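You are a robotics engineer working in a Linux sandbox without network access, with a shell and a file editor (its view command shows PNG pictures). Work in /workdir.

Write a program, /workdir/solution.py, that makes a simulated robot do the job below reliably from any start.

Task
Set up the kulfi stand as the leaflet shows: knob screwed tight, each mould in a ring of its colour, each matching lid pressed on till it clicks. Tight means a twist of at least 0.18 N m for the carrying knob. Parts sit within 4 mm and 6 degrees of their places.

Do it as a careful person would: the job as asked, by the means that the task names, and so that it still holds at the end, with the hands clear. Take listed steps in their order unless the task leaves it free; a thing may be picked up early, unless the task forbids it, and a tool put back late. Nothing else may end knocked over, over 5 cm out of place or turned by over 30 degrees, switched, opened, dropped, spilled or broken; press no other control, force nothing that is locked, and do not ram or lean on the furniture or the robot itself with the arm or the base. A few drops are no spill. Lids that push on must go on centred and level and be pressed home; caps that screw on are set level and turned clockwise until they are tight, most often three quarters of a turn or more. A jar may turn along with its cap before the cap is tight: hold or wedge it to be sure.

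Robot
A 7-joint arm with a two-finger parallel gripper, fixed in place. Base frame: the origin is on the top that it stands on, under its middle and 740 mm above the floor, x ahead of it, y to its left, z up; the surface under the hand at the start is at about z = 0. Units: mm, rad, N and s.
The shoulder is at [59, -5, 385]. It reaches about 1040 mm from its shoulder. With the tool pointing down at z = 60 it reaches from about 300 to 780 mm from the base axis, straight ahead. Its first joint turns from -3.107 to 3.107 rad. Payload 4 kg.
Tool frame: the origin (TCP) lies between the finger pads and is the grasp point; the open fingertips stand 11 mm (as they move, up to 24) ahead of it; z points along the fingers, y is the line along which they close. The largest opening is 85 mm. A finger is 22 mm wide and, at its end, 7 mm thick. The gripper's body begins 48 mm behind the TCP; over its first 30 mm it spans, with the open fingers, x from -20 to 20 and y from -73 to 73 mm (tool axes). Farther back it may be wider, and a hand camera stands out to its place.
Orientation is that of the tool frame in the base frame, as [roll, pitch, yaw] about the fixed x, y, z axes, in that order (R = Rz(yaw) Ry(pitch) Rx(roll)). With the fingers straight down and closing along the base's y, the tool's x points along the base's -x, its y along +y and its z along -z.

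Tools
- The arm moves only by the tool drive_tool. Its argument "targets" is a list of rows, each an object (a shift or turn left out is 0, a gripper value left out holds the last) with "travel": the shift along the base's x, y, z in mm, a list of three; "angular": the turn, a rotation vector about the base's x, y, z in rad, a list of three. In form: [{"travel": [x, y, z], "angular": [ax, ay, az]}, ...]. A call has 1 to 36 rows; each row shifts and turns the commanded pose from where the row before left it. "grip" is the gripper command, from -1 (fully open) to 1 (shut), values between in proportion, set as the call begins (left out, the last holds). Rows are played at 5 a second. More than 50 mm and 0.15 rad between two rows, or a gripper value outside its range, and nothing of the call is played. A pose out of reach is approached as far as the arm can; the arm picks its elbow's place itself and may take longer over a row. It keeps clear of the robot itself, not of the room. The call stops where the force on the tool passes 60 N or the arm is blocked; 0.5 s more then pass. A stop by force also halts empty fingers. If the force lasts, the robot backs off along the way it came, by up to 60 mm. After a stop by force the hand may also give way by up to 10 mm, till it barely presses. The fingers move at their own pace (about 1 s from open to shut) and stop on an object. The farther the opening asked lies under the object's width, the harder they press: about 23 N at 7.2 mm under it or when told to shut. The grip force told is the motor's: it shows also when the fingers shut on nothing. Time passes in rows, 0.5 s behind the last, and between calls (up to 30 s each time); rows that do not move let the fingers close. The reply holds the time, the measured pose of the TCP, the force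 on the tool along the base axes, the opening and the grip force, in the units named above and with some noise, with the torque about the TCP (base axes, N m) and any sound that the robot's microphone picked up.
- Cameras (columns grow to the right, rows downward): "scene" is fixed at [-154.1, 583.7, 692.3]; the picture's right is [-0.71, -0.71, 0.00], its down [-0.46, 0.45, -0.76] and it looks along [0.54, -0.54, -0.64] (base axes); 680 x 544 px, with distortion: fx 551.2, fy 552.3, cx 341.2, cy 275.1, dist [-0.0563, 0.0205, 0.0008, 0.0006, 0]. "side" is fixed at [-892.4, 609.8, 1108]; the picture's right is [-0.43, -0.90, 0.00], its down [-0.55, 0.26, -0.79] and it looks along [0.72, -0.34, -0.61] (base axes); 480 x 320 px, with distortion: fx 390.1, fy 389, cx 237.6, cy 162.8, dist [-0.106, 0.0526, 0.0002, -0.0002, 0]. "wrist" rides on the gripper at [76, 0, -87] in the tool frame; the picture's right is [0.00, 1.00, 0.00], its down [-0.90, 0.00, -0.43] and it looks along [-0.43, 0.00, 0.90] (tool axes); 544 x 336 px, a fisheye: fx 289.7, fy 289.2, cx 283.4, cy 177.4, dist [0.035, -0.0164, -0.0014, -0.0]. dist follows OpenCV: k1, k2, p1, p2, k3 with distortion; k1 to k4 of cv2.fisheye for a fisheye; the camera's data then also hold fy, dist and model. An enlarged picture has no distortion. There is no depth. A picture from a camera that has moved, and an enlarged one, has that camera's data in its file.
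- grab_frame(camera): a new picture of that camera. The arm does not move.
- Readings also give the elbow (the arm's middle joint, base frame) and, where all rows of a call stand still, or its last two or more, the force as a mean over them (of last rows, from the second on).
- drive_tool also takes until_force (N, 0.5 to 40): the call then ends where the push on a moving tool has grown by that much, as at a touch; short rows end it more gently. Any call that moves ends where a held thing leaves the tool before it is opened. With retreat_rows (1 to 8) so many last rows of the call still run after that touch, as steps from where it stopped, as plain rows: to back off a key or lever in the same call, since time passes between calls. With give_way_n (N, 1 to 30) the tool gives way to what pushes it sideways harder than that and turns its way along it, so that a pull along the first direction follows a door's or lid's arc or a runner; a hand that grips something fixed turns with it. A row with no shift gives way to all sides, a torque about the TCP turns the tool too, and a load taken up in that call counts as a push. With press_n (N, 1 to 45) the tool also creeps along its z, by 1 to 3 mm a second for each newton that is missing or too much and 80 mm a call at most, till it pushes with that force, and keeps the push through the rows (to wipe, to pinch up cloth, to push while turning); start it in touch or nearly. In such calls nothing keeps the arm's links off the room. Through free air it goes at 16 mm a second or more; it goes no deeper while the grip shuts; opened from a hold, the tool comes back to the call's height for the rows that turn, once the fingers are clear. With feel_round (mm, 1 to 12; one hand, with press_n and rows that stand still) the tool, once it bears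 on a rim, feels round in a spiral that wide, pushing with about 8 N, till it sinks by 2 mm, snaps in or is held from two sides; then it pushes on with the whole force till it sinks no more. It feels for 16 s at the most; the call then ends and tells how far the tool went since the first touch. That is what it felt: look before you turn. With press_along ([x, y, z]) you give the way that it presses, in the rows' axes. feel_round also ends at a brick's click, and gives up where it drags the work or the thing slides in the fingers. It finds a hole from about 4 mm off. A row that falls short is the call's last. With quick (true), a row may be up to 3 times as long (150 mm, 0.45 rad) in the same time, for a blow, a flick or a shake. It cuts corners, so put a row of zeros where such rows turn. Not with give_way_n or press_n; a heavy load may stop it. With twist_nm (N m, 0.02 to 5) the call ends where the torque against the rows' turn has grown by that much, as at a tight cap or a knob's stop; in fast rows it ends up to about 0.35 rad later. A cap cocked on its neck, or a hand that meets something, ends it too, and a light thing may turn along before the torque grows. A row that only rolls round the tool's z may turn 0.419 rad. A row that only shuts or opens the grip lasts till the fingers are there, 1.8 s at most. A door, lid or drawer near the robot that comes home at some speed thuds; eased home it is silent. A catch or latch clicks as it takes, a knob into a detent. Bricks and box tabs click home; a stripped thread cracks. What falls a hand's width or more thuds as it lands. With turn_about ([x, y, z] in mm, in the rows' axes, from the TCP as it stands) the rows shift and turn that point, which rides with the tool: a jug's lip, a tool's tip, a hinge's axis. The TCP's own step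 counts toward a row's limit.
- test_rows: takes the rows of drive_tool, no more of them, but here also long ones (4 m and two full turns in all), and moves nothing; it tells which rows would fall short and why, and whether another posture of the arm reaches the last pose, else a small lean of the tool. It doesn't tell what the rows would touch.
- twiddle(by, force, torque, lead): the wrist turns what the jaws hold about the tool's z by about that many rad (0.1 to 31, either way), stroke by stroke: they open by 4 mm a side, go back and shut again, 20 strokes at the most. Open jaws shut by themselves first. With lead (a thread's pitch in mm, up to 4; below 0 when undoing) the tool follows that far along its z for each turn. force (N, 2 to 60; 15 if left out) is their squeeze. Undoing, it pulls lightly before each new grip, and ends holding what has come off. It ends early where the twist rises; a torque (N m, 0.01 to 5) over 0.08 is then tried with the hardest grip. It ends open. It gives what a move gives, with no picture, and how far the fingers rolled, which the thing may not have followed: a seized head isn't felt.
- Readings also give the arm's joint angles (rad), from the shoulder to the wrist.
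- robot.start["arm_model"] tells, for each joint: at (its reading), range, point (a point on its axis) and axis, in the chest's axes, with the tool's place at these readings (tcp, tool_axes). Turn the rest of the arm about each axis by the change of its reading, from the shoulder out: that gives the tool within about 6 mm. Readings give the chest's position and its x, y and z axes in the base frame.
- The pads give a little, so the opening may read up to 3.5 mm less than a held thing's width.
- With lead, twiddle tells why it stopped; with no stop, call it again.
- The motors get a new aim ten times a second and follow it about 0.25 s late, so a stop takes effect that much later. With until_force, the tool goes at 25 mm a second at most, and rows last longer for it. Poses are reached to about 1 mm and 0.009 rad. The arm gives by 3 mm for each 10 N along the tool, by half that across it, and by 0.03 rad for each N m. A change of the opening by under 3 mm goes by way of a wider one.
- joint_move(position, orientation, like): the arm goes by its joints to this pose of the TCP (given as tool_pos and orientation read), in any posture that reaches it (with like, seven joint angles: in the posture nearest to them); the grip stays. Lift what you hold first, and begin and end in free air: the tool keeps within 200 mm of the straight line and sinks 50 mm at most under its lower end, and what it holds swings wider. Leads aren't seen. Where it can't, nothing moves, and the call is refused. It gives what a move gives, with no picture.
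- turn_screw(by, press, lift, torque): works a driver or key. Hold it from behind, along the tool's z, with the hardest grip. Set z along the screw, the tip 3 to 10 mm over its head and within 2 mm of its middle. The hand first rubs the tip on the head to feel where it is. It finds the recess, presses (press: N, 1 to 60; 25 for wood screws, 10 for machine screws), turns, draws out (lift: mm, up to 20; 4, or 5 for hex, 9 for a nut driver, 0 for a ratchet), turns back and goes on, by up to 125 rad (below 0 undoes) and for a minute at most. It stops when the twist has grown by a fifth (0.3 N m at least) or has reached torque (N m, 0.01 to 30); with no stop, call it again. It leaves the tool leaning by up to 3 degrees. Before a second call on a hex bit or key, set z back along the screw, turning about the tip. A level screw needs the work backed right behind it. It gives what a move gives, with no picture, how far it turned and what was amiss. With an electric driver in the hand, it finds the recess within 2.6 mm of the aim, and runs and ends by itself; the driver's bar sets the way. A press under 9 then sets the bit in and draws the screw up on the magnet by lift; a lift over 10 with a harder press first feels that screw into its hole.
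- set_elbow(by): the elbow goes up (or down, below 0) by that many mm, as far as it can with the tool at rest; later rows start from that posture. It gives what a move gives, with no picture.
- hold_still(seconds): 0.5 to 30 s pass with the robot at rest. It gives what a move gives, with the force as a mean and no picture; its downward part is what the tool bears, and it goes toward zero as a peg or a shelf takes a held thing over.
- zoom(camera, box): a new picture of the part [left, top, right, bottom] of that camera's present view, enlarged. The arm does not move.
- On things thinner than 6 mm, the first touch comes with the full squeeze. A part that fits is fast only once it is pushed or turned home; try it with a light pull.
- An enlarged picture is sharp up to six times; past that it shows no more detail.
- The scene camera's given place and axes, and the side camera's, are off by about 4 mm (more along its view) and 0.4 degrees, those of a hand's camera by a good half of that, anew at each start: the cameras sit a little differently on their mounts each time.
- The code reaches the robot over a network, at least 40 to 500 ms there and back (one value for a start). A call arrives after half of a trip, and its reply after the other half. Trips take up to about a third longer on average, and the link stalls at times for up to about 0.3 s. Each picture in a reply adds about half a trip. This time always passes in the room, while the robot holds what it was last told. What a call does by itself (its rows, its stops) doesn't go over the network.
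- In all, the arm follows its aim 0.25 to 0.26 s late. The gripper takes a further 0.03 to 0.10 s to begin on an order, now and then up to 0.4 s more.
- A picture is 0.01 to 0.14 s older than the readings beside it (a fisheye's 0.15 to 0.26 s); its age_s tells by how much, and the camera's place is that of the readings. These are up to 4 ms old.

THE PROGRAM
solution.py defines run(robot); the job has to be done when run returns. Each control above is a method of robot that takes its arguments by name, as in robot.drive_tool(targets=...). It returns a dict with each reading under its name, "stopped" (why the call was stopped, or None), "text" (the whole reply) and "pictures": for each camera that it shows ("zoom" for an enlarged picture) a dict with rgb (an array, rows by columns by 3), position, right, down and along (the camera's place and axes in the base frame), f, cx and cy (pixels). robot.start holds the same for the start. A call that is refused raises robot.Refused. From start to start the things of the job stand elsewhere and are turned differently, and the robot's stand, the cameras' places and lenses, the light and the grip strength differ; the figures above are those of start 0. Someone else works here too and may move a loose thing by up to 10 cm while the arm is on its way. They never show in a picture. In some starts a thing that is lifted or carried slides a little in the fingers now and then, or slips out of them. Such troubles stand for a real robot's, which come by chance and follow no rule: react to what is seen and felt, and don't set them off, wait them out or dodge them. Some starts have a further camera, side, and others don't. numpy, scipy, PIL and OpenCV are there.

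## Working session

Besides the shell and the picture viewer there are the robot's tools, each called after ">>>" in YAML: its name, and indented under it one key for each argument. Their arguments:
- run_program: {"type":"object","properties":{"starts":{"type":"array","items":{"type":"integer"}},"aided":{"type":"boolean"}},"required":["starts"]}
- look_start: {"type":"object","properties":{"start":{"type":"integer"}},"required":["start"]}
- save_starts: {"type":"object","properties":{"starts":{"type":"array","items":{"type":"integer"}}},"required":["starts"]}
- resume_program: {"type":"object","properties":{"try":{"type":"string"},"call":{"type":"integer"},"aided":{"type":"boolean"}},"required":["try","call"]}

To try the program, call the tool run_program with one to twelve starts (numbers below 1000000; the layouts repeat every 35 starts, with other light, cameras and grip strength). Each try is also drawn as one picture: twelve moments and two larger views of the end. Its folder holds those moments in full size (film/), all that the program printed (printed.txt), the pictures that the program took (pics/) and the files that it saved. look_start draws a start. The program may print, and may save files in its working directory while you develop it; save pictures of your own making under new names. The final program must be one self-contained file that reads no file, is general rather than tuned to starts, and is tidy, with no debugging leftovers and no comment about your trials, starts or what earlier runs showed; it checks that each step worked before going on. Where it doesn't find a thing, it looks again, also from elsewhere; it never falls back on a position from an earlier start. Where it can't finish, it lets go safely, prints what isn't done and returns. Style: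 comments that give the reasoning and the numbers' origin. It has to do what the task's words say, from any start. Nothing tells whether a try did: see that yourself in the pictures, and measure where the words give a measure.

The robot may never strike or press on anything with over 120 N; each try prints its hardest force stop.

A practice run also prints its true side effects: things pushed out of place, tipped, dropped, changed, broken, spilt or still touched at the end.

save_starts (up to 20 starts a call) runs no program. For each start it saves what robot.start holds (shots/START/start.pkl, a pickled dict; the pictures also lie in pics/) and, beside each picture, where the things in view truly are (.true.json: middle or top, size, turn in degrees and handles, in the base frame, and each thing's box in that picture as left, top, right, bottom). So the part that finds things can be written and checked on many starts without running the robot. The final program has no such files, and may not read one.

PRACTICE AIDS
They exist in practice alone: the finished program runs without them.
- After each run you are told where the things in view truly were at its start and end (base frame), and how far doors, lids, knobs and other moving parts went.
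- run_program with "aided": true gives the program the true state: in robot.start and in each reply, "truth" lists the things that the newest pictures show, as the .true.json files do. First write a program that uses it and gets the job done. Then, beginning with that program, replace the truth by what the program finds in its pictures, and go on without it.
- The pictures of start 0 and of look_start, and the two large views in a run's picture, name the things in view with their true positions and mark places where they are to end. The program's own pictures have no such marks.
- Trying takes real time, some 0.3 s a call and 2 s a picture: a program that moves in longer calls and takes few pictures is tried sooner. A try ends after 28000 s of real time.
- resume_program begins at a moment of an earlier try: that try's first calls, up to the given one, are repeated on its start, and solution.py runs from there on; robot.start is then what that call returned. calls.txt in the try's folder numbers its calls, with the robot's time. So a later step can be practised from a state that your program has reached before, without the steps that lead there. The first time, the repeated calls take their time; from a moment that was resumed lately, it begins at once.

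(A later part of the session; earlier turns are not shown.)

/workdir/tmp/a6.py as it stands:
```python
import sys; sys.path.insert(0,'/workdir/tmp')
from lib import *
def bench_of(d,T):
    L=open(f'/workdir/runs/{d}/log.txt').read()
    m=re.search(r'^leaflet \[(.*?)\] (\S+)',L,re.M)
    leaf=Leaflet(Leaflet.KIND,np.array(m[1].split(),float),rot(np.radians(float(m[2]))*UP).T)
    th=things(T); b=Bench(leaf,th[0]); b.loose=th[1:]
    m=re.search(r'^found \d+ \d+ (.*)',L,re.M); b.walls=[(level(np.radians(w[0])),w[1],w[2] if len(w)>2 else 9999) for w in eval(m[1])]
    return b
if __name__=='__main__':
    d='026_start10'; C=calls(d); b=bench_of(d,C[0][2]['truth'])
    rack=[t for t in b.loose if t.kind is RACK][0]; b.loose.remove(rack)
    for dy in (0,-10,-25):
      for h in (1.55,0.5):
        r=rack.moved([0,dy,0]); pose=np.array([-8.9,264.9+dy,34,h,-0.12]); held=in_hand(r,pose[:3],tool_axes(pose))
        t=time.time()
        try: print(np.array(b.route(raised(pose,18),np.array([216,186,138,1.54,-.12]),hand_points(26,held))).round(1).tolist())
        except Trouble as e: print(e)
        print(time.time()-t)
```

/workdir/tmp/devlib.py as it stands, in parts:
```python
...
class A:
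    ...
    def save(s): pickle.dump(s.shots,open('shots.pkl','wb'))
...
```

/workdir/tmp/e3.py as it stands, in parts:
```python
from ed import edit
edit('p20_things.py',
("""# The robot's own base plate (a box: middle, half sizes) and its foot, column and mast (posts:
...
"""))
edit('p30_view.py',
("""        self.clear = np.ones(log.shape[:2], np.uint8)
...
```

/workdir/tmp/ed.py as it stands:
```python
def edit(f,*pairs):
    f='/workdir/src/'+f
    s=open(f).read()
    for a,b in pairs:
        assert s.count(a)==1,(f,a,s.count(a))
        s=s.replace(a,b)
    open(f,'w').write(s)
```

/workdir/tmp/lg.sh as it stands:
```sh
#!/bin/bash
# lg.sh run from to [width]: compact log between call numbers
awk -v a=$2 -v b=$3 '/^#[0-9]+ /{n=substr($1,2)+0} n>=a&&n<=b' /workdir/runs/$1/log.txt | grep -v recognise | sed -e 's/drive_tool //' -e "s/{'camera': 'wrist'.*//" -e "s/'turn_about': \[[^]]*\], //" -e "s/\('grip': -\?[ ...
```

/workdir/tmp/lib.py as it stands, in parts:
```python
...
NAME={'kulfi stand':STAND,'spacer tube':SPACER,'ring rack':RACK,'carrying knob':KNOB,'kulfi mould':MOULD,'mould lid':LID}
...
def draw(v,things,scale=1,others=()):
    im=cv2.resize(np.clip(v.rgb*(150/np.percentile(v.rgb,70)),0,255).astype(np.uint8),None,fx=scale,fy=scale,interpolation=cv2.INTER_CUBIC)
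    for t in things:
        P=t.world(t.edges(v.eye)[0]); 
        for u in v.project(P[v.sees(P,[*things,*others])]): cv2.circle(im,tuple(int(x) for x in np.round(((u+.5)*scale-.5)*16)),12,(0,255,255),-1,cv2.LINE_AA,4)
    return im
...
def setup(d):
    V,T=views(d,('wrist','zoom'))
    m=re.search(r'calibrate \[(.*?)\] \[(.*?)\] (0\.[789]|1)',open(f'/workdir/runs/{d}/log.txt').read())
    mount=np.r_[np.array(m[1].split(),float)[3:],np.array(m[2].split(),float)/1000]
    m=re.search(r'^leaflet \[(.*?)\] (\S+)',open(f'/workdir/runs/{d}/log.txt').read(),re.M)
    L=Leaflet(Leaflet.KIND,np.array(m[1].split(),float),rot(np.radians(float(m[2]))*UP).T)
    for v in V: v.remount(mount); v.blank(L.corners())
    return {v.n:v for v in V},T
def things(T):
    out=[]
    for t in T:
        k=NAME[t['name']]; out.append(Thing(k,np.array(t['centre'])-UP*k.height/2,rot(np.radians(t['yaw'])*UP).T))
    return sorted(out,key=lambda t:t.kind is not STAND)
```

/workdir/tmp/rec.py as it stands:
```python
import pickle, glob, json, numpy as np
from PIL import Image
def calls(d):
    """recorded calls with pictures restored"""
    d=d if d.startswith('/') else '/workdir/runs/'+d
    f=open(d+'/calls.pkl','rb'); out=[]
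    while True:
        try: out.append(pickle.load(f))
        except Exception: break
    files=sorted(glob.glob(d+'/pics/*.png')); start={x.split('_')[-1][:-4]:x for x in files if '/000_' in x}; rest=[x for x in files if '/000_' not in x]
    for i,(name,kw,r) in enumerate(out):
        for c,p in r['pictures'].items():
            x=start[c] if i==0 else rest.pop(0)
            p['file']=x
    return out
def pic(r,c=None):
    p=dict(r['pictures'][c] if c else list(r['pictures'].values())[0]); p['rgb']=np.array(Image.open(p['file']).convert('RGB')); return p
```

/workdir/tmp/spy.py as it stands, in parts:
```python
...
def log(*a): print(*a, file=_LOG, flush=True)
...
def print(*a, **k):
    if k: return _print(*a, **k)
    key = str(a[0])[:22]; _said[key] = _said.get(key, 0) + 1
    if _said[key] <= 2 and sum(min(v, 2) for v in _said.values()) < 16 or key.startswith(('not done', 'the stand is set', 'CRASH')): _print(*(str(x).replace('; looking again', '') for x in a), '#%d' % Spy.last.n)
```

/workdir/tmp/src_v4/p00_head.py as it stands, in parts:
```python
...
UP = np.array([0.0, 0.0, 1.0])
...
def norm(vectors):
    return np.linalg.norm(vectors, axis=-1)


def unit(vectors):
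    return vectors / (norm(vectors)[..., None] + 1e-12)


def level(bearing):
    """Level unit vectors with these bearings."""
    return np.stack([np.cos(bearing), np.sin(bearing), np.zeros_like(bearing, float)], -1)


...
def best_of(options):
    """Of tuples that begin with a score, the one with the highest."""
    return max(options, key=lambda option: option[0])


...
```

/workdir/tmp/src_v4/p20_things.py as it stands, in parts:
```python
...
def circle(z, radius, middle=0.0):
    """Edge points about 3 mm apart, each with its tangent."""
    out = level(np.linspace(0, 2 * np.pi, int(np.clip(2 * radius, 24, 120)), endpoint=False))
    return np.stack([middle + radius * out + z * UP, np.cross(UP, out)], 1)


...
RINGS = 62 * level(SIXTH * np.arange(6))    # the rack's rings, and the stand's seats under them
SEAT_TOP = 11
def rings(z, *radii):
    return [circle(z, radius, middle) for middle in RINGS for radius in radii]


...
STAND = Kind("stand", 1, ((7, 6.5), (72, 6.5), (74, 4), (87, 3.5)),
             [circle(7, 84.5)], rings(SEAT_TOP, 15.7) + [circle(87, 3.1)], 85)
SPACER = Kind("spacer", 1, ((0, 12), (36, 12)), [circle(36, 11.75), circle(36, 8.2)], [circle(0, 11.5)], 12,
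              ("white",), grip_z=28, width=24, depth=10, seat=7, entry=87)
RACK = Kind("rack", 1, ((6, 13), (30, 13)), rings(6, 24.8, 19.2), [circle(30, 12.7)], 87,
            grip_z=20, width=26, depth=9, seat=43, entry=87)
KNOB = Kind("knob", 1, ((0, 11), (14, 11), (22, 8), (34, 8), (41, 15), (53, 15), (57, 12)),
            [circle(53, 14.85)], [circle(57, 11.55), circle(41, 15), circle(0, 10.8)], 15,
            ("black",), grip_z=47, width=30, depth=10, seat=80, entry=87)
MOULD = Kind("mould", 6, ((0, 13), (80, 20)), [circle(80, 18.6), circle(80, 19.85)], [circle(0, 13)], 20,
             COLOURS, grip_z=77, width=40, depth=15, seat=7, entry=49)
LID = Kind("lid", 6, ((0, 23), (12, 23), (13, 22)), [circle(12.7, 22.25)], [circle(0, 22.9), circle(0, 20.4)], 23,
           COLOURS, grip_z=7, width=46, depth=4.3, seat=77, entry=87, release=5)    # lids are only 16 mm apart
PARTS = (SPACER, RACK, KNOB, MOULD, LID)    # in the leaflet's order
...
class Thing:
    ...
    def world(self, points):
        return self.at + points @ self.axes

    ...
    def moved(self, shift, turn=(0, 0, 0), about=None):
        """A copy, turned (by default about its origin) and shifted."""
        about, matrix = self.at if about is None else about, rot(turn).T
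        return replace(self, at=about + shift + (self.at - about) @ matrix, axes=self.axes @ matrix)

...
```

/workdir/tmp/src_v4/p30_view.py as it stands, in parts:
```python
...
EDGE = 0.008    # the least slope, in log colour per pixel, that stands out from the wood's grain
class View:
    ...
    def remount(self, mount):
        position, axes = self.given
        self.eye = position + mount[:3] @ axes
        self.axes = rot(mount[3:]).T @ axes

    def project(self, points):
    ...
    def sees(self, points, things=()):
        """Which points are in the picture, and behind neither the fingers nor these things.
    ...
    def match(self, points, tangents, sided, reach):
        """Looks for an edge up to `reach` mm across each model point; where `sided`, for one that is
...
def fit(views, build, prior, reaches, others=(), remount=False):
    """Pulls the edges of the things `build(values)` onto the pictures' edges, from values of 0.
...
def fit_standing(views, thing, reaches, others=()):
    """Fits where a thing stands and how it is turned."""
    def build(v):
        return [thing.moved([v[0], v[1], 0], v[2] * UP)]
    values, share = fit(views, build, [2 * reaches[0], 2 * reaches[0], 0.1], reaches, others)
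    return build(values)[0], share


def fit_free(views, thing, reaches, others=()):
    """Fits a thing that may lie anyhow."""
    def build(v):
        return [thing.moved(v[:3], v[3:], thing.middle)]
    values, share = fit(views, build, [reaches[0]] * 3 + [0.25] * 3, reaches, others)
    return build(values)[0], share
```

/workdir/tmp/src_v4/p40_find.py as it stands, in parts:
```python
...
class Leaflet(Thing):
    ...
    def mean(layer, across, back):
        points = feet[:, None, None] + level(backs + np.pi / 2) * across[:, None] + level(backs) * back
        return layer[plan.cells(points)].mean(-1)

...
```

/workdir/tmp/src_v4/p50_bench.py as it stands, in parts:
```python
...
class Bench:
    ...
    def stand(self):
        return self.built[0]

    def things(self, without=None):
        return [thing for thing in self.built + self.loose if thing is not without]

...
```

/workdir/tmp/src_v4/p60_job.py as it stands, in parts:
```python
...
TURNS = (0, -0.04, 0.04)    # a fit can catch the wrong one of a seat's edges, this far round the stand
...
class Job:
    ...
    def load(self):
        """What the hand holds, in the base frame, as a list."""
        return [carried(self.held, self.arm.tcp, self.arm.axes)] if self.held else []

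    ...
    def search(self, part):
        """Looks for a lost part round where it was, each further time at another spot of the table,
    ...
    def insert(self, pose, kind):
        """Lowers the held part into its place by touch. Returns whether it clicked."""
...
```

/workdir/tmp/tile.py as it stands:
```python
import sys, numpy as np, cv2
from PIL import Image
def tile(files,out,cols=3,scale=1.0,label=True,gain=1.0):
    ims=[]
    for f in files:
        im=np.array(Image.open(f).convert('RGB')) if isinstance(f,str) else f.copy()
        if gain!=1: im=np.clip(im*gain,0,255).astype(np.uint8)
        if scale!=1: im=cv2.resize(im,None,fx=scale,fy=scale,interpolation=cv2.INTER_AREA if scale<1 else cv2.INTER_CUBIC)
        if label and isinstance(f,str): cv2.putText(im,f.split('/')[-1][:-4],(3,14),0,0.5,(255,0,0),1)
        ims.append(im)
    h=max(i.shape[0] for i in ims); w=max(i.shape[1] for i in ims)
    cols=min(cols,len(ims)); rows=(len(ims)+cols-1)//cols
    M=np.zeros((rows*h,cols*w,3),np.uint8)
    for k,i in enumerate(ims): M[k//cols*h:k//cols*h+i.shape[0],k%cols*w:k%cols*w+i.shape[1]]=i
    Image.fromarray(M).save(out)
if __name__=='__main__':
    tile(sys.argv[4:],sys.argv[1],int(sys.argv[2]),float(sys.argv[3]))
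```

```bash
cd /workdir/tmp && python3 - <<'E'
from ed import edit
edit('p30_view.py',('''    values, share = fit(views, build, [reaches[0]] * 3 + [0.25] * 3, reaches, others)
    return build(values)[0], share
''','''    values, share = fit(views, build, [reaches[0]] * 3 + [0.25] * 3, reaches, others)
    return build(values)[0], share


def fit_held(view, thing):
    """Fits a thing in the fingers. It may have slid, swung or spun there, but mostly has not."""
    pivot, axes = thing.world(UP * thing.kind.grip_z), view.hand[1]

    def attempt(slid=0, swung=0, spun=0, reaches=(6, 3, 1.5, 1, 0.7)):
        def build(v):
            return [thing.moved(v[:3] - slid * UP, (v[3:] + [0, swung, spun]) @ axes, pivot)]
        # One picture shows distance poorly, so the height is held to the value tried.
        prior = [reaches[0] / 1.5] * 2 + [0.15 + 0.7 * (slid != 0), 0.015, 0.08, 0.08]
        values, share = fit([view], build, prior, reaches)
        return share - 0.1 * (slid != 0) - 0.1 * abs(swung) - 0.005 * reaches[0], build(values)[0], share

    starts = list(product((0, 3, 6, 9, 13, -4, -8), (0, -0.15, 0.15, -0.35, 0.35)))
    best = best_of([attempt(reaches=(3, 1.5, 1, 0.7)), *(attempt(*start) for start in starts)])
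    if thing.kind is RACK and best[2] < 0.65:    # a step of 0.06 rad moves its rings by under their width
        best = best_of(attempt(*start, spun) for start in starts for spun in 0.06 * np.arange(-4, 5))
    return best[1:]
'''))
E
cat > a20.py <<'E'
# regression of fit_held on logged cases
import sys,os; sys.path.insert(0,'/workdir/tmp')
from a6 import *
import collections
R=collections.defaultdict(list)
for d in sys.argv[1:]:
    try: V,T=setup(d)
    except Exception as e: print(d,e); continue
    L=open(f'/workdir/runs/{d}/log.txt').read()
    for m in re.finditer(r'#(\d+) zoom.*\n   held (.*?) moved \[(.*?)\] axis \[(.*?)\] (\S+) err (.*)',L):
        n=int(m[1]); v=V[n]; name=m[2].split()[-1]; A=v.hand[1]
        ts=[t for t in things(v.truth) if t.kind.name==name]
        if not ts: continue
        t=min(ts,key=lambda t:norm(t.middle-v.hand[0])); e=np.array(eval(m[6])); mv=np.array(m[3].split(),float)@A; ax=np.array(m[4].split(),float)@A
        p=Thing(t.kind,t.middle+e[:3]-(UP+ax)*t.kind.height/2-mv,t.axes)
        f,s=fit_held(v,p); e2=f.middle-t.middle
        R[name].append((norm(e[:2]),norm(e2[:2]),abs(e[2]),abs(e2[2]),float(m[5]),s))
        if norm(e2-e[:3])>1 or s<.62: print(d,n,name,'old',e[:3],m[5],'new',e2,'%.2f'%s)
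for k,v in R.items():
    v=np.array(v); v=v[v[:,3]<20]; print(k,len(v),'rms',np.sqrt((v[:,:4]**2).mean(0)),'share',np.percentile(v[:,5],[0,5,50]))
E
cd ../runs; ls -d 029_* 030_* | tr '\n' ' ' > ../tmp/l.txt; cd ../tmp; A=$(cut -d' ' -f1-10 l.txt); B=$(cut -d' ' -f11-20 l.txt); (python3 a20.py $A > o1.txt 2>&1 &) ; timeout 560 python3 a20.py $B > o2.txt 2>&1; sleep 5; cat o1.txt o2.txt | cut -c1-170
```

```text
029_start15 38 spacer old [-0.8  1.9 -0.5] 0.71 new [-0.93  0.7  -0.6 ] 0.85
029_start15 253 mould old [-0.1  0.1 -0.1] 0.67 new [ 2.64 -1.43 -0.03] 0.71
029_start15 278 lid old [ 0.5  1.1 -0.2] 0.78 new [-0.3  -0.46 -2.44] 0.98
029_start15 314 lid old [-0.5 -0.6 -0.1] 0.73 new [-1.01  1.05 -2.51] 0.96
029_start15 332 lid old [-0.1 -2.1  0.4] 0.69 new [-2.3   0.12 -1.85] 0.86
029_start15 334 lid old [ 0.2 -0.1 -0.6] 0.54 new [-4.28  1.03 -1.99] 0.92
029_start15 347 lid old [0.2 0.9 0.2] 0.56 new [-3.72  1.19 -2.23] 0.86
029_start15 384 lid old [-1.5  0.3 -0. ] 0.78 new [ 0.57 -0.3  -2.36] 1.00
029_start18 169 mould old [-0.1  1.1  0.7] 0.73 new [ 0.09  0.3  -0.99] 0.90
029_start18 184 mould old [-0.4 -0.2 -3.1] 0.74 new [1.29 1.49 1.07] 0.92
029_start4 179 mould old [-0.   0.7  0.2] 0.76 new [ 0.46  1.26 -1.4 ] 0.91
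030_start12 237 mould old [-0.9  0.5 -0.8] 0.83 new [ 1.56 -3.5  -3.38] 0.96
030_start2 56 rack old [ 0.6 -1.  -1.7] 0.67 new [ 0.79 -0.58 -0.78] 0.71
030_start2 158 mould old [ 0.6  0.  -0.2] 0.75 new [ 0.8   1.55 -0.23] 0.82
030_start2 238 mould old [-3.  -3.7 -3.1] 0.81 new [ 0.44 -1.49 -0.48] 0.91
spacer 9 rms [1.28 1.04 0.41 0.42] share [0.78 0.79 0.85]
rack 9 rms [0.77 0.75 1.35 1.21] share [0.71 0.71 0.8 ]
knob 9 rms [0.75 0.74 0.3  0.3 ] share [0.91 0.92 0.96]
mould 54 rms [1.41 1.43 0.72 0.66] share [0.71 0.74 0.86]
lid 63 rms [0.95 1.22 0.7  0.98] share [0.84 0.86 0.96]
030_start25 313 lid old [ 0.7  1.7 -3.6] 0.79 new [ 0.18 -0.62 -0.49] 1.00
030_start25 348 lid old [ 1.4 -0.5  0.7] 0.87 new [-0.16 -0.23 -1.46] 0.98
030_start26 56 rack old [-0.3 -0.5  0.2] 0.72 new [-0.02 -0.17 -1.09] 0.81
030_start28 83 rack old [ 1.2 -2.4 -0. ] 0.41 new [ 0.32  0.27 -0.22] 0.66
030_start28 86 rack old [ 3.1 -0.7 -0.3] 0.38 new [ 0.29  0.2  -2.15] 0.73
030_start28 89 rack old [-1.3 -0.3 -0.3] 0.37 new [-0.03 -0.59 -1.3 ] 0.78
030_start28 103 rack old [-0.8  1.2 -3.2] 0.39 new [ 0.3  -0.28 -0.93] 0.81
030_start28 106 rack old [-2.5 -0.9 -0.1] 0.41 new [ 1.11  0.03 -2.09] 0.84
030_start28 109 rack old [-2.4  0.   0.3] 0.38 new [ 1.31  0.68 -1.58] 0.84
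030_start28 392 lid old [  0.3  -2.9 -45.7] 0.59 new [ -0.23  -3.55 -45.75] 0.57
030_start28 394 lid old [-10.1   9.  -43.5] 0.54 new [-15.33   6.32 -43.44] 0.62
030_start29 66 rack old [ 0.2 -0.4 -1.9] 0.61 new [ 0.4  -0.26 -0.49] 0.64
030_start29 211 mould old [ 1.5  0.5 -0. ] 0.77 new [ 0.06 -1.95 -1.99] 0.89
030_start29 246 mould old [ 2.  -1.4 -0.3] 0.79 new [-0.92  0.23 -2.22] 0.92
030_start3 265 lid old [-1.  -0.5 -0.2] 0.85 new [-0.03  0.23 -2.4 ] 0.98
030_start30 163 mould old [-0.8 -1.4 -0.4] 0.79 new [-0.77  0.69 -2.12] 0.94
030_start31 36 spacer old [-0.1 -0.8  0.6] 0.79 new [-0.43 -1.78  0.62] 0.83
030_start31 157 mould old [ 0.1  0.1 -0.1] 0.71 new [ 0.24 -0.59 -1.59] 0.89
Traceback (most recent call last):
  File "/workdir/tmp/a20.py", line 12, in <module>
    ts=[t for t in things(v.truth) if t.kind.name==name]
                   ~~~~~~^^^^^^^^^
  File "/workdir/tmp/lib.py", line 33, in things
    k=NAME[t['name']]; out.append(Thing(k,np.array(t['centre'])-UP*k.height/2,rot(np.radians(t['yaw'])*UP).T))
      ~~~~^^^^^^^^^^^
KeyError: 'leaflet'
```

```bash
cd /workdir && tmp/lg.sh 029_start15 322 356 190 | grep -vE "^#[0-9]+ (zoom|grab)" | cut -c1-175; grep -E "^calibrate" runs/029_start15/log.txt; python3 - <<'E'
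import sys; sys.path.insert(0,'/workdir/tmp')
from lib import *
NAME['leaflet']=None
V,T=setup('029_start15')
from PIL import Image
ims=[]
for n in (332,334,347):
    v=V[n]; tr=[t for t in v.truth if t['name']=='mould lid' and t['centre'][2]>100][0]; print(tr['centre'],tr['tilt'])
    t=things([tr])[0]; f,s=fit_free([v],t,(4,2,1,.7)); print(s,f.middle-t.middle,f.axes[2])
    ims.append(cv2.resize(draw(v,[t]),(520,520)))
Image.fromarray(np.hstack(ims)).save('tmp/v.png')
E
```

```text
#322 {n: 11, d: [260.0, -89.4, -39.4]} t 636.3 [590.2, 264.4, 124.7] F [-1.0, 0.9, -0.3] Mz 0.01 w 64.0  
   seen yellow lid [588.38 269.38   0.  ] shift 1.0 err [0.4, 0.4, -0.5]
#324 {until_force: 6, n: 5, d: [0.1, 1.3, -83.4]} t 641.3 [589.0, 266.1, 41.1] F [0.3, 0.0, -0.2] Mz 0.0 w 64.0  
#325 {n: 1, d: [0.9, -0.3, 0.1]} t 642.3 [591.0, 266.4, 41.4] F [1.2, 0.2, 0.3] Mz -0.02 w 64.0  
#326 {until_force: 6, n: 1, d: [-0.7, -0.7, -15.1]} t 643.7 [590.5, 265.6, 25.8] F [-0.3, 0.8, 0.5] Mz -0.01 w 64.0  
#327 {grip: 1.0, n: 1, } t 645.8 [590.5, 265.5, 25.7] F [0.0, -0.9, 0.0] Mz 0.02 w 46.2  
#328 {n: 3, d: [0.0, 0.0, 18.0]} t 647.2 [590.9, 264.8, 44.9] F [0.6, 0.9, -0.5] Mz -0.02 w 46.2  
place yellow lid [390.49 357.92  77.  ] merit 7.2 [392.55 361.83 102.7    1.09  -0.24]
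#329 {n: 24, d: [-210.0, 74.9, 126.8]} t 653.0 [380.6, 339.7, 172.5] F [0.1, -0.3, -0.2] Mz -0.01 w 46.2  
   held yellow lid moved [ 1.12 -0.49 -0.23] axis [-0.03  0.    0.01] 0.86 err [-0.4, 0.9, 0.2]
   stand [360.98 302.04   0.  ] 2.0 0.54 truth [-2.0, 0.0, -0.5, 0.0]
   fitted yellow mould [ 0.2  -0.12 -0.  ] [0.01 0.01] 0.59 err [-0.1, -0.0, -0.0]
place yellow lid [391.47 355.4   77.  ] merit 6.7 [395.41 354.54 102.64  -0.1   -0.27]
#331 {n: 12, d: [-10.1, 17.2, -0.9]} t 657.4 [369.4, 356.9, 171.5] F [0.6, -0.3, -0.3] Mz 0.01 w 46.2  
   held yellow lid moved [ 1.84  1.79 -1.01] axis [-0.34  0.01  0.17] 0.69 err [-0.1, -2.1, 0.4]
   stand [361.64 303.15   0.  ] 2.1 0.54 truth [-1.4, 1.2, -0.5, 0.1]
   fitted yellow mould [0.34 0.4  0.01] [-0.   -0.02] 0.58 err [-0.1, 1.7, -0.0]
place yellow lid [390.42 357.31  77.  ] merit -0.4 [401.52 356.13  99.66  -0.22  -0.64]
#333 {n: 6, d: [7.7, 4.8, -2.8]} t 661.0 [377.6, 361.4, 168.5] F [-0.3, -0.1, 0.3] Mz 0.0 w 46.2  
   held yellow lid moved [-2.05 -1.45  0.87] axis [ 0.36 -0.01 -0.17] 0.54 err [0.2, -0.1, -0.6]
   stand [360.88 303.15   0.  ] 2.2 0.49 truth [-2.1, 1.2, -0.5, 0.2]
   fitted yellow mould [ 0.1  -0.76  0.  ] [0. 0.] 0.59 err [-0.8, 1.0, -0.0]
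place None None merit -inf None
set down yellow lid 0 [512.77 210.25   0.  ] 23.54731856640169 [516.18 209.34  31.54  -0.22  -0.24]
#335 {n: 12, d: [138.6, -152.1, -117.0]} t 669.5 [515.7, 211.4, 51.0] F [0.1, 0.1, -0.2] Mz 0.01 w 46.2  
#336 {until_force: 3, n: 2, d: [0.0, 0.0, -40.0]} t 671.7 [517.1, 212.0, 25.7] F [-0.8, 0.2, 1.1] Mz 0.01 w 46.2 stopped in row 2: the force on the tool changed by as much as 
#337 {grip: -0.19, n: 1, } t 672.9 [517.1, 212.0, 25.6] F [0.3, -0.9, 0.2] Mz 0.04 w 50.6  
#338 {n: 6, d: [0.0, 0.0, 119.4]} t 674.9 [516.4, 210.3, 144.9] F [0.0, -0.5, 0.9] Mz -0.02 w 50.6  
#339 {grip: -0.50, n: 1, } t 676.9 [516.4, 210.3, 144.7] F [-0.2, 0.8, 0.1] Mz -0.01 w 63.9  
pick yellow lid [513.73 212.99   0.  ] merit 12.3 [519.75 211.68  26.75  -0.22  -0.36]
#340 {n: 4, d: [3.3, 1.4, -19.7]} t 679.4 [519.9, 212.0, 126.2] F [-0.9, 0.1, -0.3] Mz 0.01 w 63.9  
   stand [363.63 303.21   0.  ] 1.3 0.49 truth [0.6, 1.2, -0.5, -0.7]
   seen green lid [506.47  65.08   0.  ] shift 0.1 err [0.5, 2.1, -0.5]
   seen yellow lid [514.79 213.36   0.  ] shift 1.1 err [1.8, 0.4, -0.5]
#342 {until_force: 6, n: 5, d: [0.9, 0.0, -84.4]} t 684.7 [520.2, 212.3, 40.6] F [-0.6, -0.3, -0.3] Mz -0.02 w 63.7  
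#343 {until_force: 6, n: 1, d: [0.6, -0.3, -13.8]} t 686.1 [520.7, 211.4, 28.2] F [-0.9, 0.1, 0.5] Mz 0.0 w 63.7  
#344 {grip: 1.0, n: 1, } t 688.0 [520.4, 211.3, 27.9] F [0.2, -0.8, 0.4] Mz 0.0 w 45.9  
#345 {n: 3, d: [0.0, 0.0, 18.0]} t 689.4 [519.4, 212.4, 45.5] F [-0.5, -0.4, 0.0] Mz 0.02 w 45.9  
place yellow lid [393.41 356.14  77.  ] merit 10.2 [399.3  355.56 104.9   -0.1   -0.37]
#346 {n: 12, d: [-145.0, 145.6, 128.4]} t 692.7 [374.9, 355.6, 172.6] F [-0.6, -1.0, 0.1] Mz 0.02 w 45.9  
   held yellow lid moved [-0.71 -0.66  0.28] axis [-0.02  0.01  0.01] 0.56 err [0.2, 0.9, 0.2]
   stand [361.22 303.43   0.  ] 2.2 0.49 truth [-1.8, 1.4, -0.5, 0.2]
   fitted yellow mould [-0.49 -0.06  0.  ] [0.01 0.01] 0.64 err [-0.6, 1.0, -0.0]
#348 {until_force: 6, n: 6, d: [22.8, -0.7, -54.9]} t 698.4 [398.3, 355.0, 118.3] F [0.8, -0.5, -0.9] Mz 0.0 w 45.9  
#349 {n: 1, d: [-0.4, -0.1, -0.4]} t 699.4 [398.3, 355.0, 118.4] F [-0.5, -0.6, 0.8] Mz 0.02 w 45.9  
#350 {n: 1, d: [-0.4, -0.1, -0.5]} t 700.3 [397.2, 355.2, 117.4] F [-0.6, 0.7, -0.2] Mz -0.01 w 45.9  
#351 {n: 1, d: [0.4, -0.2, 0.2]} t 701.4 [398.3, 355.0, 118.3] F [-0.2, -0.6, -0.2] Mz -0.04 w 45.9  
#352 {n: 1, d: [-0.4, -0.1, -0.4]} t 702.4 [397.3, 355.3, 118.3] F [0.0, -0.2, 0.6] Mz -0.01 w 45.9  
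#353 {n: 1, d: [0.3, -0.3, -0.4]} t 703.4 [398.4, 354.5, 116.8] F [-0.1, -0.1, -0.1] Mz 0.01 w 45.9  
#354 {until_force: 4, n: 1, d: [0.0, 0.0, -18.1]} t 705.1 [398.8, 355.2, 104.4] F [0.1, 0.2, 1.0] Mz 0.0 w 45.9 stopped in row 1: the force on the tool changed by as much as w
   inserted -0.3 snap
#355 {grip: -0.19, n: 1, } t 706.3 [397.3, 354.5, 104.7] F [0.4, 0.9, -0.4] Mz 0.0 w 50.7  
#356 {n: 5, d: [0.0, 0.0, 60.3]} t 708.1 [398.3, 354.7, 165.3] F [0.0, -0.6, -0.4] Mz -0.01 w 50.7  
calibrate [0.   0.   0.   0.86 0.67 4.44] [-1.65 -0.6  -0.47] 0.9039855072463768 [-0.2, 0.4, -0.5, 0.2]
[365.0, 358.0, 152.0] 2
0.8888888888888888 [-1.93  0.09 -1.49] [0.01 0.01 1.  ]
[367.0, 364.0, 153.0] 24
0.5737704918032787 [-2.35 -2.62 -0.32] [-0.05 -0.01  1.  ]
[368.0, 356.0, 151.0] 0
0.9152542372881356 [-3.37  1.16 -1.98] [-0.01 -0.01  1.  ]
```

View /workdir/tmp/v.png

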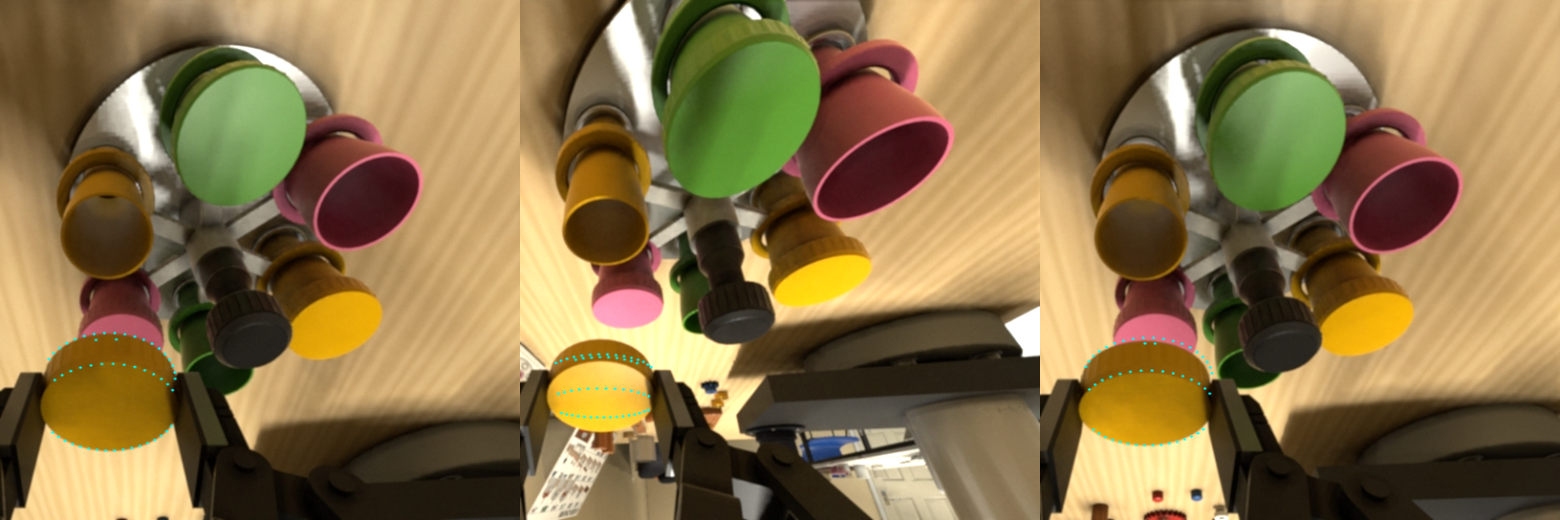

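```bash
cd /workdir/tmp && sed -i "s/    for t in T:\n        k=NAME/XX/" lib.py && python3 - <<'E'
s=open('lib.py').read()
s=s.replace("    for t in T:\n        k=NAME[t['name']];","    for t in T:\n        if t['name'] not in NAME: continue\n        k=NAME[t['name']];")
open('lib.py','w').write(s)
E
cat > a21.py <<'E'
# true mount from truth positions
import sys,os; sys.path.insert(0,'/workdir/tmp')
from a6 import *
def true_mount(d,V):
    L=open(f'/workdir/runs/{d}/log.txt').read()
    m=re.search(r'calibrate \[(.*?)\] \[(.*?)\] (0\.[789]|1)',L); m0=np.r_[np.array(m[1].split(),float)[3:],np.array(m[2].split(),float)/1000]
    W=[v for v in V.values() if v.truth and v.n>30]
    mount=m0.copy()
    for reach in (2.5,1.5,1.2):
        M=[]
        for v in W:
            v.remount(mount); T=[t for t in things([t for t in v.truth if t.get('tilt',0)<1])]
            for t in T:
                if t.kind in (STAND,) or norm(t.middle-v.eye)>330 or (t.at[2]>95): continue
                if abs(t.at[2])<2: t.at[2]=0
                elif abs(t.at[2]-t.kind.seat)<2: t.at[2]=t.kind.seat
                P,Tn=np.concatenate(t.kind.face).transpose(1,0,2); P=t.world(P); Tn=Tn@t.axes
                k=v.sees(P,T)
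                if k.mean()<.9: continue
                f,nrm,sl,sc=v.match(P[k],Tn[k],np.zeros(k.sum(),bool),reach)
                rad=unit((v.project(P[k])-v.project(P[k]).mean(0)))
                M.append((v,P[k],f,nrm,sl,sc,PARTS.index(t.kind),np.sign((rad*nrm).sum(1))*(t.kind is not RACK)))
        def res(x):
            out=[]
            for v,P,f,nrm,sl,sc,k,sg in M:
                v.remount(np.r_[x[:3],x[3:6]/1000]); out.append((((v.project(P)-f)*nrm).sum(1)/sc+x[6+k]*sg)*(sl>EDGE)/np.sqrt(len(P)/30))
            return np.r_[np.concatenate(out),x[6:]*.3]
        from scipy.optimize import least_squares
        r=least_squares(res,np.r_[mount[:3],mount[3:]*1000,np.zeros(5)],loss='cauchy',f_scale=.5,max_nfev=8,diff_step=None); mount=np.r_[r.x[:3],r.x[3:6]/1000]
    return m0,mount,r.x[6:],len(M)
if __name__=='__main__':
  for d in sys.argv[1:]:
    V,T=setup(d); m0,m,dr,n=true_mount(d,V); S=np.array([1,1,1,1e3,1e3,1e3])
    np.save(f'/workdir/tmp/mount_{d}.npy',m)
    print(d,n,'true',(m*S).round(1),'calib-true',((m0-m)*S).round(1),'dr',dr.round(2),flush=True)
E
A=$(cut -d' ' -f1-10 l.txt); B=$(cut -d' ' -f11-20 l.txt); (python3 a21.py $A > o1.txt 2>&1 &) ; timeout 560 python3 a21.py $B > o2.txt 2>&1; sleep 15; cat o1.txt o2.txt | cut -c1-170
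```

```text
029_start15 159 true [ 0.9  0.2  2.5 -5.1 -0.  -0.1] calib-true [-0.1  0.5  2.   3.4 -0.6 -0.3] dr [-0.32  0.    0.08 -0.03  0.02]
029_start17 124 true [-1.4 -0.2 -1.7 -4.  -1.3  3.2] calib-true [-0.2  0.5  1.8  4.   1.6 -2.2] dr [ 0.    0.    0.1  -0.01  0.1 ]
029_start18 138 true [ 0.6  0.7 -1.2  0.5  4.3 -1.7] calib-true [ 0.3 -0.9  1.2 -1.7 -1.9  1.1] dr [-0.    0.    0.1  -0.01  0.03]
029_start19 18 true [  2.7   0.4  -1.2 -10.8  -0.5   0.9] calib-true [-1.2  1.3  2.4  5.8  4.9  0. ] dr [0.17 0.   0.   0.   0.  ]
029_start20 147 true [-2.5  1.7  6.7 -6.2  1.2 -0.8] calib-true [ 0.5  0.8  1.7  4.3 -1.6  1. ] dr [ 0.04 -0.    0.01 -0.02  0.12]
029_start21 134 true [-1.4 -0.1 -1.8 -2.5 -1.9  6.5] calib-true [ 0.2 -0.4  1.8  0.1  1.  -6.7] dr [-0.06 -0.    0.19 -0.01  0.1 ]
029_start4 139 true [ 0.2  0.7 -3.3 -2.1 -1.  -5.8] calib-true [ 0.4 -0.3  1.6  0.6 -2.3  4. ] dr [-0.4   0.    0.12  0.02  0.08]
029_start9 142 true [ 0.6  0.7  3.3  0.2 -2.7  2.5] calib-true [-0.  -0.8  1.1 -2.5  0.6 -3.4] dr [0.04 0.   0.17 0.03 0.12]
030_start12 136 true [ 0.3  0.3 -1.6  4.7 -4.9 -0.5] calib-true [-0.6 -1.5  1.7 -2.9  3.4 -0.6] dr [ 0.   -0.    0.11 -0.04  0.12]
030_start2 134 true [ 0.4  0.8  0.  -1.7 -0.1  3.5] calib-true [ 0.2 -0.   1.5  1.4  0.1 -3.8] dr [-0.11  0.    0.14 -0.    0.09]
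030_start23 126 true [ 0.1  0.6 -0.2 -4.3  1.7  0.7] calib-true [ 0.3 -0.4  1.5  0.  -0.1 -0.1] dr [ 0.06  0.    0.11 -0.    0.09]
030_start24 141 true [-1.5 -0.2 -2.  -0.8 -0.4 -1.9] calib-true [ 0.2  0.1  1.8  1.2 -1.3  1.2] dr [-0.08 -0.    0.1  -0.04  0.06]
030_start25 159 true [ 0.2 -0.3  2.4  0.5  0.5 -0.5] calib-true [ 0.3 -0.8  1.2 -1.  -1.8  0.4] dr [ 0.    0.    0.08 -0.06  0.13]
030_start26 146 true [-0.6  2.2 -2.9 -0.2  4.2 -0.5] calib-true [ 0.6 -0.5  1.1 -0.  -2.9 -1.2] dr [-0.02  0.   -0.01 -0.09  0.11]
030_start28 256 true [-2.3 -2.4 -0.9 -4.7 -1.5  1.2] calib-true [ 0.2  0.8  1.8  5.8 -1.6 -1.8] dr [-0.12 -0.    0.04 -0.04  0.1 ]
030_start29 151 true [ 2.3 -0.1 -3.2 -2.4  3.7  2. ] calib-true [ 0.6 -0.2  1.5  2.  -2.5 -1.1] dr [-0.01 -0.    0.09 -0.05  0.06]
030_start3 144 true [-1.   0.4 -0.6 -6.9  3.4 -1.5] calib-true [ 1.2  0.6  1.7  4.1 -4.1  0.6] dr [ 0.06  0.    0.13 -0.01  0.1 ]
030_start30 139 true [-0.1 -1.9 -3.6 -3.3 -2.5 -4.2] calib-true [-0.6  0.5  2.   3.   0.4  4. ] dr [ 0.13  0.   -0.01 -0.02  0.15]
030_start31 159 true [ 0.4  0.6  0.2 -2.9  3.6 -1.5] calib-true [ 0.5 -0.5  1.4 -0.8 -2.2  2.1] dr [-0.    0.    0.13  0.01  0.09]
030_start33 123 true [-0.6 -1.3  4.5  1.1  4.4  0.3] calib-true [ 0.4 -1.   0.7 -2.4 -1.3  0.4] dr [-0.   -0.    0.02 -0.06  0.07]
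```

```bash
cd /workdir/tmp && cat > a22.py <<'E'
# stand / rack dimensions under the true mounts
import sys,os; sys.path.insert(0,'/workdir/tmp')
from a6 import *
from scipy.optimize import least_squares
def calviews(d,V):
    L=open(f'/workdir/runs/{d}/log.txt').read(); m=re.search(r'^calibrate \[(.*?)\] \[(.*?)\] (0\.[789]|1)',L,re.M)
    return [V[int(n)] for n in re.findall(r'^#(\d+) zoom',L[:m.start()],re.M)[-3:]]
if __name__=='__main__':
  out=[]
  for d in open('l.txt').read().split():
    if d=='029_start19': continue
    V,T=setup(d); W=calviews(d,V); m=np.load(f'mount_{d}.npy')
    for v in W: v.remount(m)
    st=things(W[-1].truth)[0]; st.at[2]=0
    st,s=fit_standing(W,st,(2,1,.7))
    def model(x):
        return [circle(7+x[4],84.5+x[3])]+[circle(11+x[6],15.7+x[5],mid*(1+x[7]/62)) for mid in RINGS]+[circle(87+x[8],3.1)]
    n=[len(c) for c in model(np.zeros(9))]
    def circ(z,r,mid,k):
        o=level(np.linspace(0,2*np.pi,k,endpoint=False)); return mid+r*o+z*UP
    def pts(x):
        P=np.concatenate([circ(7+x[4],84.5+x[3],0,n[0])]+[circ(11+x[6],15.7+x[5],mid*(1+x[7]/62),n[1]) for mid in RINGS]+[circ(87+x[8],3.1,0,n[-1])])
        return st.moved([x[0],x[1],0],x[2]/100*UP).world(P)
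    E=np.concatenate(model(np.zeros(9))); Tn=E[:,1]@st.axes; sided=E[:,0,2]==11; x=np.zeros(9)
    for reach in (1.5,1,.8):
        P=pts(x); M=[]
        for v in W:
            k=v.sees(P,[st]); M.append((v,k,*v.match(P[k],Tn[k],sided[k],reach)))
        x=least_squares(lambda x:np.r_[np.concatenate([((v.project(pts(x)[k])-f)*nr).sum(1)/sc*(sl>EDGE) for v,k,f,nr,sl,sc in M]),x*.1],x,loss='cauchy',f_scale=.4).x
    out.append(x); print(d,'%.2f'%s,x[3:])
  print('dR dz seat dr dz ringR post',np.median(out,0)[3:],np.std(out,0)[3:])
E
python3 a22.py | tail -8
```

```text
030_start26 0.72 [ 0.17  0.98  0.1   1.04 -0.27  1.17]
030_start28 0.54 [ 0.09  2.12  0.    1.73 -0.32  0.88]
030_start29 0.62 [ 0.07  1.8   0.01  1.59 -0.36  1.22]
030_start3 0.64 [ 0.28  1.11  0.2   0.77 -0.07  0.28]
030_start30 0.60 [0.66 0.32 0.15 0.12 0.09 0.29]
030_start31 0.76 [0.45 0.32 0.23 0.21 0.01 0.36]
030_start33 0.86 [ 0.19  0.6   0.08  0.71 -0.3   1.19]
dR dz seat dr dz ringR post [ 0.37  0.71  0.11  0.59 -0.08  0.7 ] [0.17 0.54 0.07 0.52 0.15 0.55]
```

```bash
cd /workdir/tmp && python3 - <<'E'
from ed import edit
edit('p20_things.py',("[circle(7, 84.5)], rings(SEAT_TOP, 15.7)","[circle(7, 85.1)], rings(SEAT_TOP, 15.85)"),
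 ("[circle(53, 14.85)]","[circle(53, 14.95)]"),("[circle(12.7, 22.25)]","[circle(12.7, 22.35)]"))
E
cat > a23.py <<'E'
import sys,os; sys.path.insert(0,'/workdir/tmp')
from a22 import *
out=[]; S=np.array([1,1,1,1e3,1e3,1e3])
for d in open('l.txt').read().split():
    if d=='029_start19': continue
    V,T=setup(d); W=calviews(d,V); m=np.load(f'mount_{d}.npy'); stand=things(W[-1].truth)[0]; stand.at[2]=0; st0=replace(stand); stand=stand.moved([2,-2,0])
    def attempt(turn):
        def build(v): return [stand.moved([v[0], v[1], 0], (turn + v[2]) * UP)]
        values, share = fit(W, build, [8, 8, 0.1, 3, 3, 3, 0.005, 0.005, 0.005],(20, 10, 6, 3, 1.5, 1, 0.7), remount=True)
        return share, values[3:], build(values)
    s,mm,b=best_of(map(attempt,TURNS)); out.append(np.r_[(mm-m)*S,s,(b[0].at-st0.at)[:2]])
out=np.array(out); print(out.mean(0),out.std(0),np.abs(out).max(0),out[:,6].min())
E
python3 a23.py
```

```text
[ 0.26 -0.08  0.06  0.6  -1.01 -0.45  0.98 -0.36  0.1 ] [0.41 0.7  0.3  2.77 1.76 2.65 0.01 0.54 0.47] [1.08 1.32 0.66 6.52 3.92 6.8  0.99 1.26 1.12] 0.9556159420289855
```

```bash
cd /workdir/tmp && sed -i 's/out.append(np.r_\[(mm-m)/np.save(f"mountc_{d}.npy",mm); out.append(np.r_[(mm-m)/' a23.py && python3 a23.py >/dev/null && python3 - <<'E'
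s=open('lib.py').read()
s=s.replace("    m=re.search(r'^leaflet","    import os\n    if os.path.exists(f'/workdir/tmp/mountc_{d}.npy'): mount=np.load(f'/workdir/tmp/mountc_{d}.npy')\n    m=re.search(r'^leaflet")
open('lib.py','w').write(s)
E
cat > a24.py <<'E'
# per-circle radial residuals of each kind, by view group, under true mounts
import sys,os; sys.path.insert(0,'/workdir/tmp')
from a6 import *
import collections
from scipy.optimize import least_squares
H=collections.defaultdict(list)
CIRC={RACK:[(6,24.8,RINGS),(6,19.2,RINGS),(0,24.8,RINGS),(0,19.2,RINGS),(30,12.7,[0])],SPACER:[(36,11.75,[0]),(36,8.2,[0]),(0,11.5,[0])],KNOB:[(53,14.95,[0]),(57,11.55,[0]),(41,15,[0]),(0,10.8,[0])],
 MOULD:[(80,18.6,[0]),(80,19.85,[0]),(0,13,[0])],LID:[(12.7,22.35,[0]),(0,22.9,[0]),(0,20.4,[0])]}
for d in open('l.txt').read().split()[::2]:
    if d=='029_start19': continue
    V,T=setup(d); m=np.load(f'mount_{d}.npy')
    for v in V.values():
        if v.n<30 or not v.truth: continue
        v.remount(m); T=things([t for t in v.truth if t.get('tilt',0)<1])
        for t in T:
            if t.kind is STAND or norm(t.middle-v.eye)>260: continue
            if abs(t.at[2])<2: t.at[2]=0
            elif abs(t.at[2]-t.kind.seat)<2: t.at[2]=t.kind.seat
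            elif t.kind is KNOB and abs(t.at[2]-73)<2: t.at[2]=73
            else: continue
            O=[o for o in T if o is not t]
            if t.kind is RACK and any(o.kind is MOULD and o.at[2]>5 for o in O): continue
            t,s=fit_standing([v],t,(1.5,1),O)
            if s<.55: continue
            for z,r,mids in CIRC[t.kind]:
                E=np.concatenate([circle(z,r,mid) for mid in mids]); P=t.world(E[:,0]); Tn=E[:,1]@t.axes; out=np.cross(Tn,UP); k=v.sees(P,T[:0]+O+[t])
                if k.sum()<5: continue
                f,nr,sl,sc=v.match(P[k],Tn[k],np.zeros(k.sum(),bool),1.5)
                p=v.project(P[k]); jr=((v.project(P[k]+.1*out[k])-p)*nr).sum(1)/.1/sc; jz=((v.project(P[k]+.1*UP)-p)*nr).sum(1)/.1/sc; e=((f-p)*nr).sum(1)/sc
                face=(unit(v.eye-P[k])*out[k]).sum(1)
                H[t.kind.name,z,r]+=list(np.c_[jr,jz,e,face,sl>EDGE])
for key,v in H.items():
    v=np.array(v); txt=''
    for nm,sel in (('near',v[:,3]>.1),('far',v[:,3]<-.1),('side',abs(v[:,3])<=.1)):
        u=v[sel&(v[:,4]>0)]
        if len(u)>30: rr=u[:,2]/u[:,0]; txt+=' | %s n%d edge%.2f dr %.2f in%.2f'%(nm,len(u),len(u)/sel.sum(),np.median(rr),np.mean(abs(rr-np.median(rr))<.5))
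    u=v[v[:,4]>0]; x=least_squares(lambda x:u[:,:2]@x-u[:,2],[0,0],loss='cauchy',f_scale=.3).x
    print(key,'dr,dz',x,txt)
E
python3 a24.py
```

```text
('spacer', 36, 11.75) dr,dz [0.08 0.14]  | near n867 edge0.94 dr 0.02 in0.66 | far n241 edge0.90 dr 0.07 in0.89 | side n383 edge0.96 dr 0.13 in0.74
('spacer', 36, 8.2) dr,dz [-0.01  0.01]  | near n364 edge0.96 dr -0.03 in0.69 | far n181 edge0.89 dr -0.19 in0.50 | side n126 edge0.94 dr 0.14 in0.83
('spacer', 0, 11.5) dr,dz [0.17 0.62]  | near n682 edge0.85 dr 0.02 in0.77 | side n578 edge0.81 dr 0.15 in0.65
('mould', 0, 13) dr,dz [0.02 0.48]  | near n6124 edge0.85 dr -0.13 in0.60 | far n52 edge0.84 dr 0.37 in0.67 | side n2437 edge0.86 dr 0.05 in0.61
('mould', 80, 18.6) dr,dz [0.07 0.14]  | near n7996 edge0.99 dr 0.03 in0.93 | far n10941 edge0.99 dr 0.14 in0.89 | side n4643 edge0.99 dr 0.07 in0.91
('mould', 80, 19.85) dr,dz [ 0.08 -0.1 ]  | near n8282 edge0.99 dr 0.08 in0.77 | far n11484 edge0.98 dr 0.01 in0.61 | side n4775 edge0.97 dr 0.08 in0.75
('rack', 6, 24.8) dr,dz [ 0.02 -0.2 ]  | near n5529 edge0.98 dr 0.03 in0.78 | far n10611 edge1.00 dr -0.06 in0.95 | side n5217 edge1.00 dr 0.08 in0.92
('rack', 6, 19.2) dr,dz [-0.04  0.87]  | near n4744 edge0.99 dr -0.42 in0.85 | far n7277 edge0.93 dr 0.24 in0.71 | side n4118 edge0.97 dr -0.46 in0.47
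('rack', 0, 24.8) dr,dz [0.28 1.73]  | near n5115 edge0.91 dr -0.22 in0.79 | far n4458 edge0.42 dr 0.76 in0.69 | side n5313 edge1.00 dr 0.10 in0.83
('rack', 0, 19.2) dr,dz [-0.61  1.14]  | near n1658 edge0.35 dr -0.51 in0.57 | far n7902 edge0.99 dr -0.24 in0.79 | side n3990 edge0.92 dr -0.50 in0.65
('rack', 30, 12.7) dr,dz [0.29 0.17]  | near n698 edge0.97 dr 0.26 in0.95 | far n461 edge0.91 dr 0.33 in0.87 | side n334 edge0.96 dr 0.24 in0.90
('knob', 53, 14.95) dr,dz [0.01 0.34]  | near n2470 edge0.99 dr -0.09 in0.88 | far n4066 edge0.99 dr 0.11 in0.87 | side n1827 edge1.00 dr 0.01 in0.97
('knob', 41, 15) dr,dz [ 0.13 -0.36]  | near n2649 edge0.99 dr 0.28 in0.82 | far n198 edge0.99 dr 0.49 in0.80 | side n1867 edge1.00 dr 0.13 in0.76
('knob', 0, 10.8) dr,dz [0.07 0.15]  | near n2323 edge0.95 dr 0.01 in0.88 | far n137 edge0.99 dr 0.25 in0.80 | side n980 edge0.97 dr 0.09 in0.81
('knob', 57, 11.55) dr,dz [-0.03 -0.07]  | near n2158 edge0.99 dr 0.07 in0.92 | far n3274 edge0.99 dr -0.07 in0.72 | side n1555 edge0.99 dr -0.08 in0.93
('lid', 12.7, 22.35) dr,dz [-0.01 -0.03]  | near n7252 edge0.99 dr -0.02 in0.95 | far n10322 edge1.00 dr -0.02 in0.95 | side n4198 edge0.99 dr 0.16 in0.81
('lid', 0, 22.9) dr,dz [0.13 0.4 ]  | near n7069 edge0.95 dr -0.02 in0.81 | far n176 edge0.95 dr 0.57 in0.68 | side n4017 edge0.97 dr 0.11 in0.78
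('lid', 0, 20.4) dr,dz [0.35 0.02] 
```

```bash
cd /workdir/tmp && python3 - <<'E'
from ed import edit
edit('p20_things.py',("rings(6, 24.8, 19.2), [circle(30, 12.7)]","rings(6, 24.85, 18.8), [circle(30, 12.95)]"),
 ("[circle(80, 18.6), circle(80, 19.85)]","[circle(80, 18.7), circle(80, 19.9)]"),("circle(36, 11.75)","circle(36, 11.85)"))
E
sed -i 's/if norm(e2-e\[:3\])>1 or s<.62/if norm(e2)>2 or s<.7/' a20.py
A=$(cut -d' ' -f1-10 l.txt); B=$(cut -d' ' -f11-20 l.txt); (python3 a20.py $A > o1.txt 2>&1 &) ; timeout 560 python3 a20.py $B > o2.txt 2>&1; sleep 5; cat o1.txt o2.txt | cut -c1-170
```

```text
029_start15 214 mould old [-0.4 -1.2  0.5] 0.71 new [-0.19 -0.45  0.47] 0.69
029_start17 53 rack old [ 0.3  0.4 -0.7] 0.74 new [ 0.43  0.79 -0.57] 0.70
029_start18 245 mould old [-1.6 -1.5 -0.5] 0.74 new [-1.73 -1.71 -0.28] 0.78
029_start20 248 mould old [-0.2 -0.7  0.5] 0.84 new [-2.54  0.24  0.56] 0.96
029_start21 337 lid old [ 1.6 -1.4 -1.9] 0.96 new [ 1.73 -2.1  -1.92] 0.88
030_start12 254 mould old [ 0.1 -0.1 -0.8] 1.00 new [-0.85  1.92 -0.74] 1.00
030_start2 238 mould old [-3.  -3.7 -3.1] 0.81 new [-0.64 -1.93 -0.45] 0.91
spacer 9 rms [1.28 0.95 0.41 0.42] share [0.78 0.79 0.92]
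rack 9 rms [0.77 0.8  1.35 0.45] share [0.7  0.7  0.76]
knob 9 rms [0.75 0.77 0.3  0.31] share [0.88 0.89 0.93]
mould 54 rms [1.41 0.96 0.72 0.4 ] share [0.69 0.78 0.86]
lid 63 rms [0.95 0.86 0.7  0.44] share [0.88 0.89 0.98]
030_start24 57 rack old [-0.1  0.1 -0.4] 0.63 new [ 0.16 -0.09 -0.36] 0.69
030_start26 239 mould old [ 0.5 -0.9 -0.3] 0.94 new [-1.73 -1.4  -0.27] 0.98
030_start28 89 rack old [-1.3 -0.3 -0.3] 0.37 new [ 0.28 -0.62 -0.52] 0.69
030_start28 106 rack old [-2.5 -0.9 -0.1] 0.41 new [ 0.78 -0.44 -0.3 ] 0.68
030_start28 392 lid old [  0.3  -2.9 -45.7] 0.59 new [ -0.97  -3.1  -45.74] 0.58
030_start28 394 lid old [-10.1   9.  -43.5] 0.54 new [-12.73   3.78 -43.51] 0.61
030_start28 396 lid old [ -4.2   4.3 -45.1] 0.61 new [ -4.3    4.75 -45.08] 0.71
030_start31 214 mould old [-0.9 -3.9 -2.3] 0.85 new [-0.64 -3.89 -1.59] 0.98
spacer 11 rms [1.05 0.88 0.33 0.33] share [0.86 0.87 0.92]
rack 16 rms [1.61 0.8  1.12 0.4 ] share [0.68 0.69 0.74]
knob 10 rms [0.95 0.86 0.37 0.37] share [0.82 0.82 0.9 ]
mould 61 rms [1.35 1.   0.47 0.4 ] share [0.73 0.78 0.86]
lid 60 rms [0.94 0.84 0.61 0.35] share [0.88 0.91 0.97]
```

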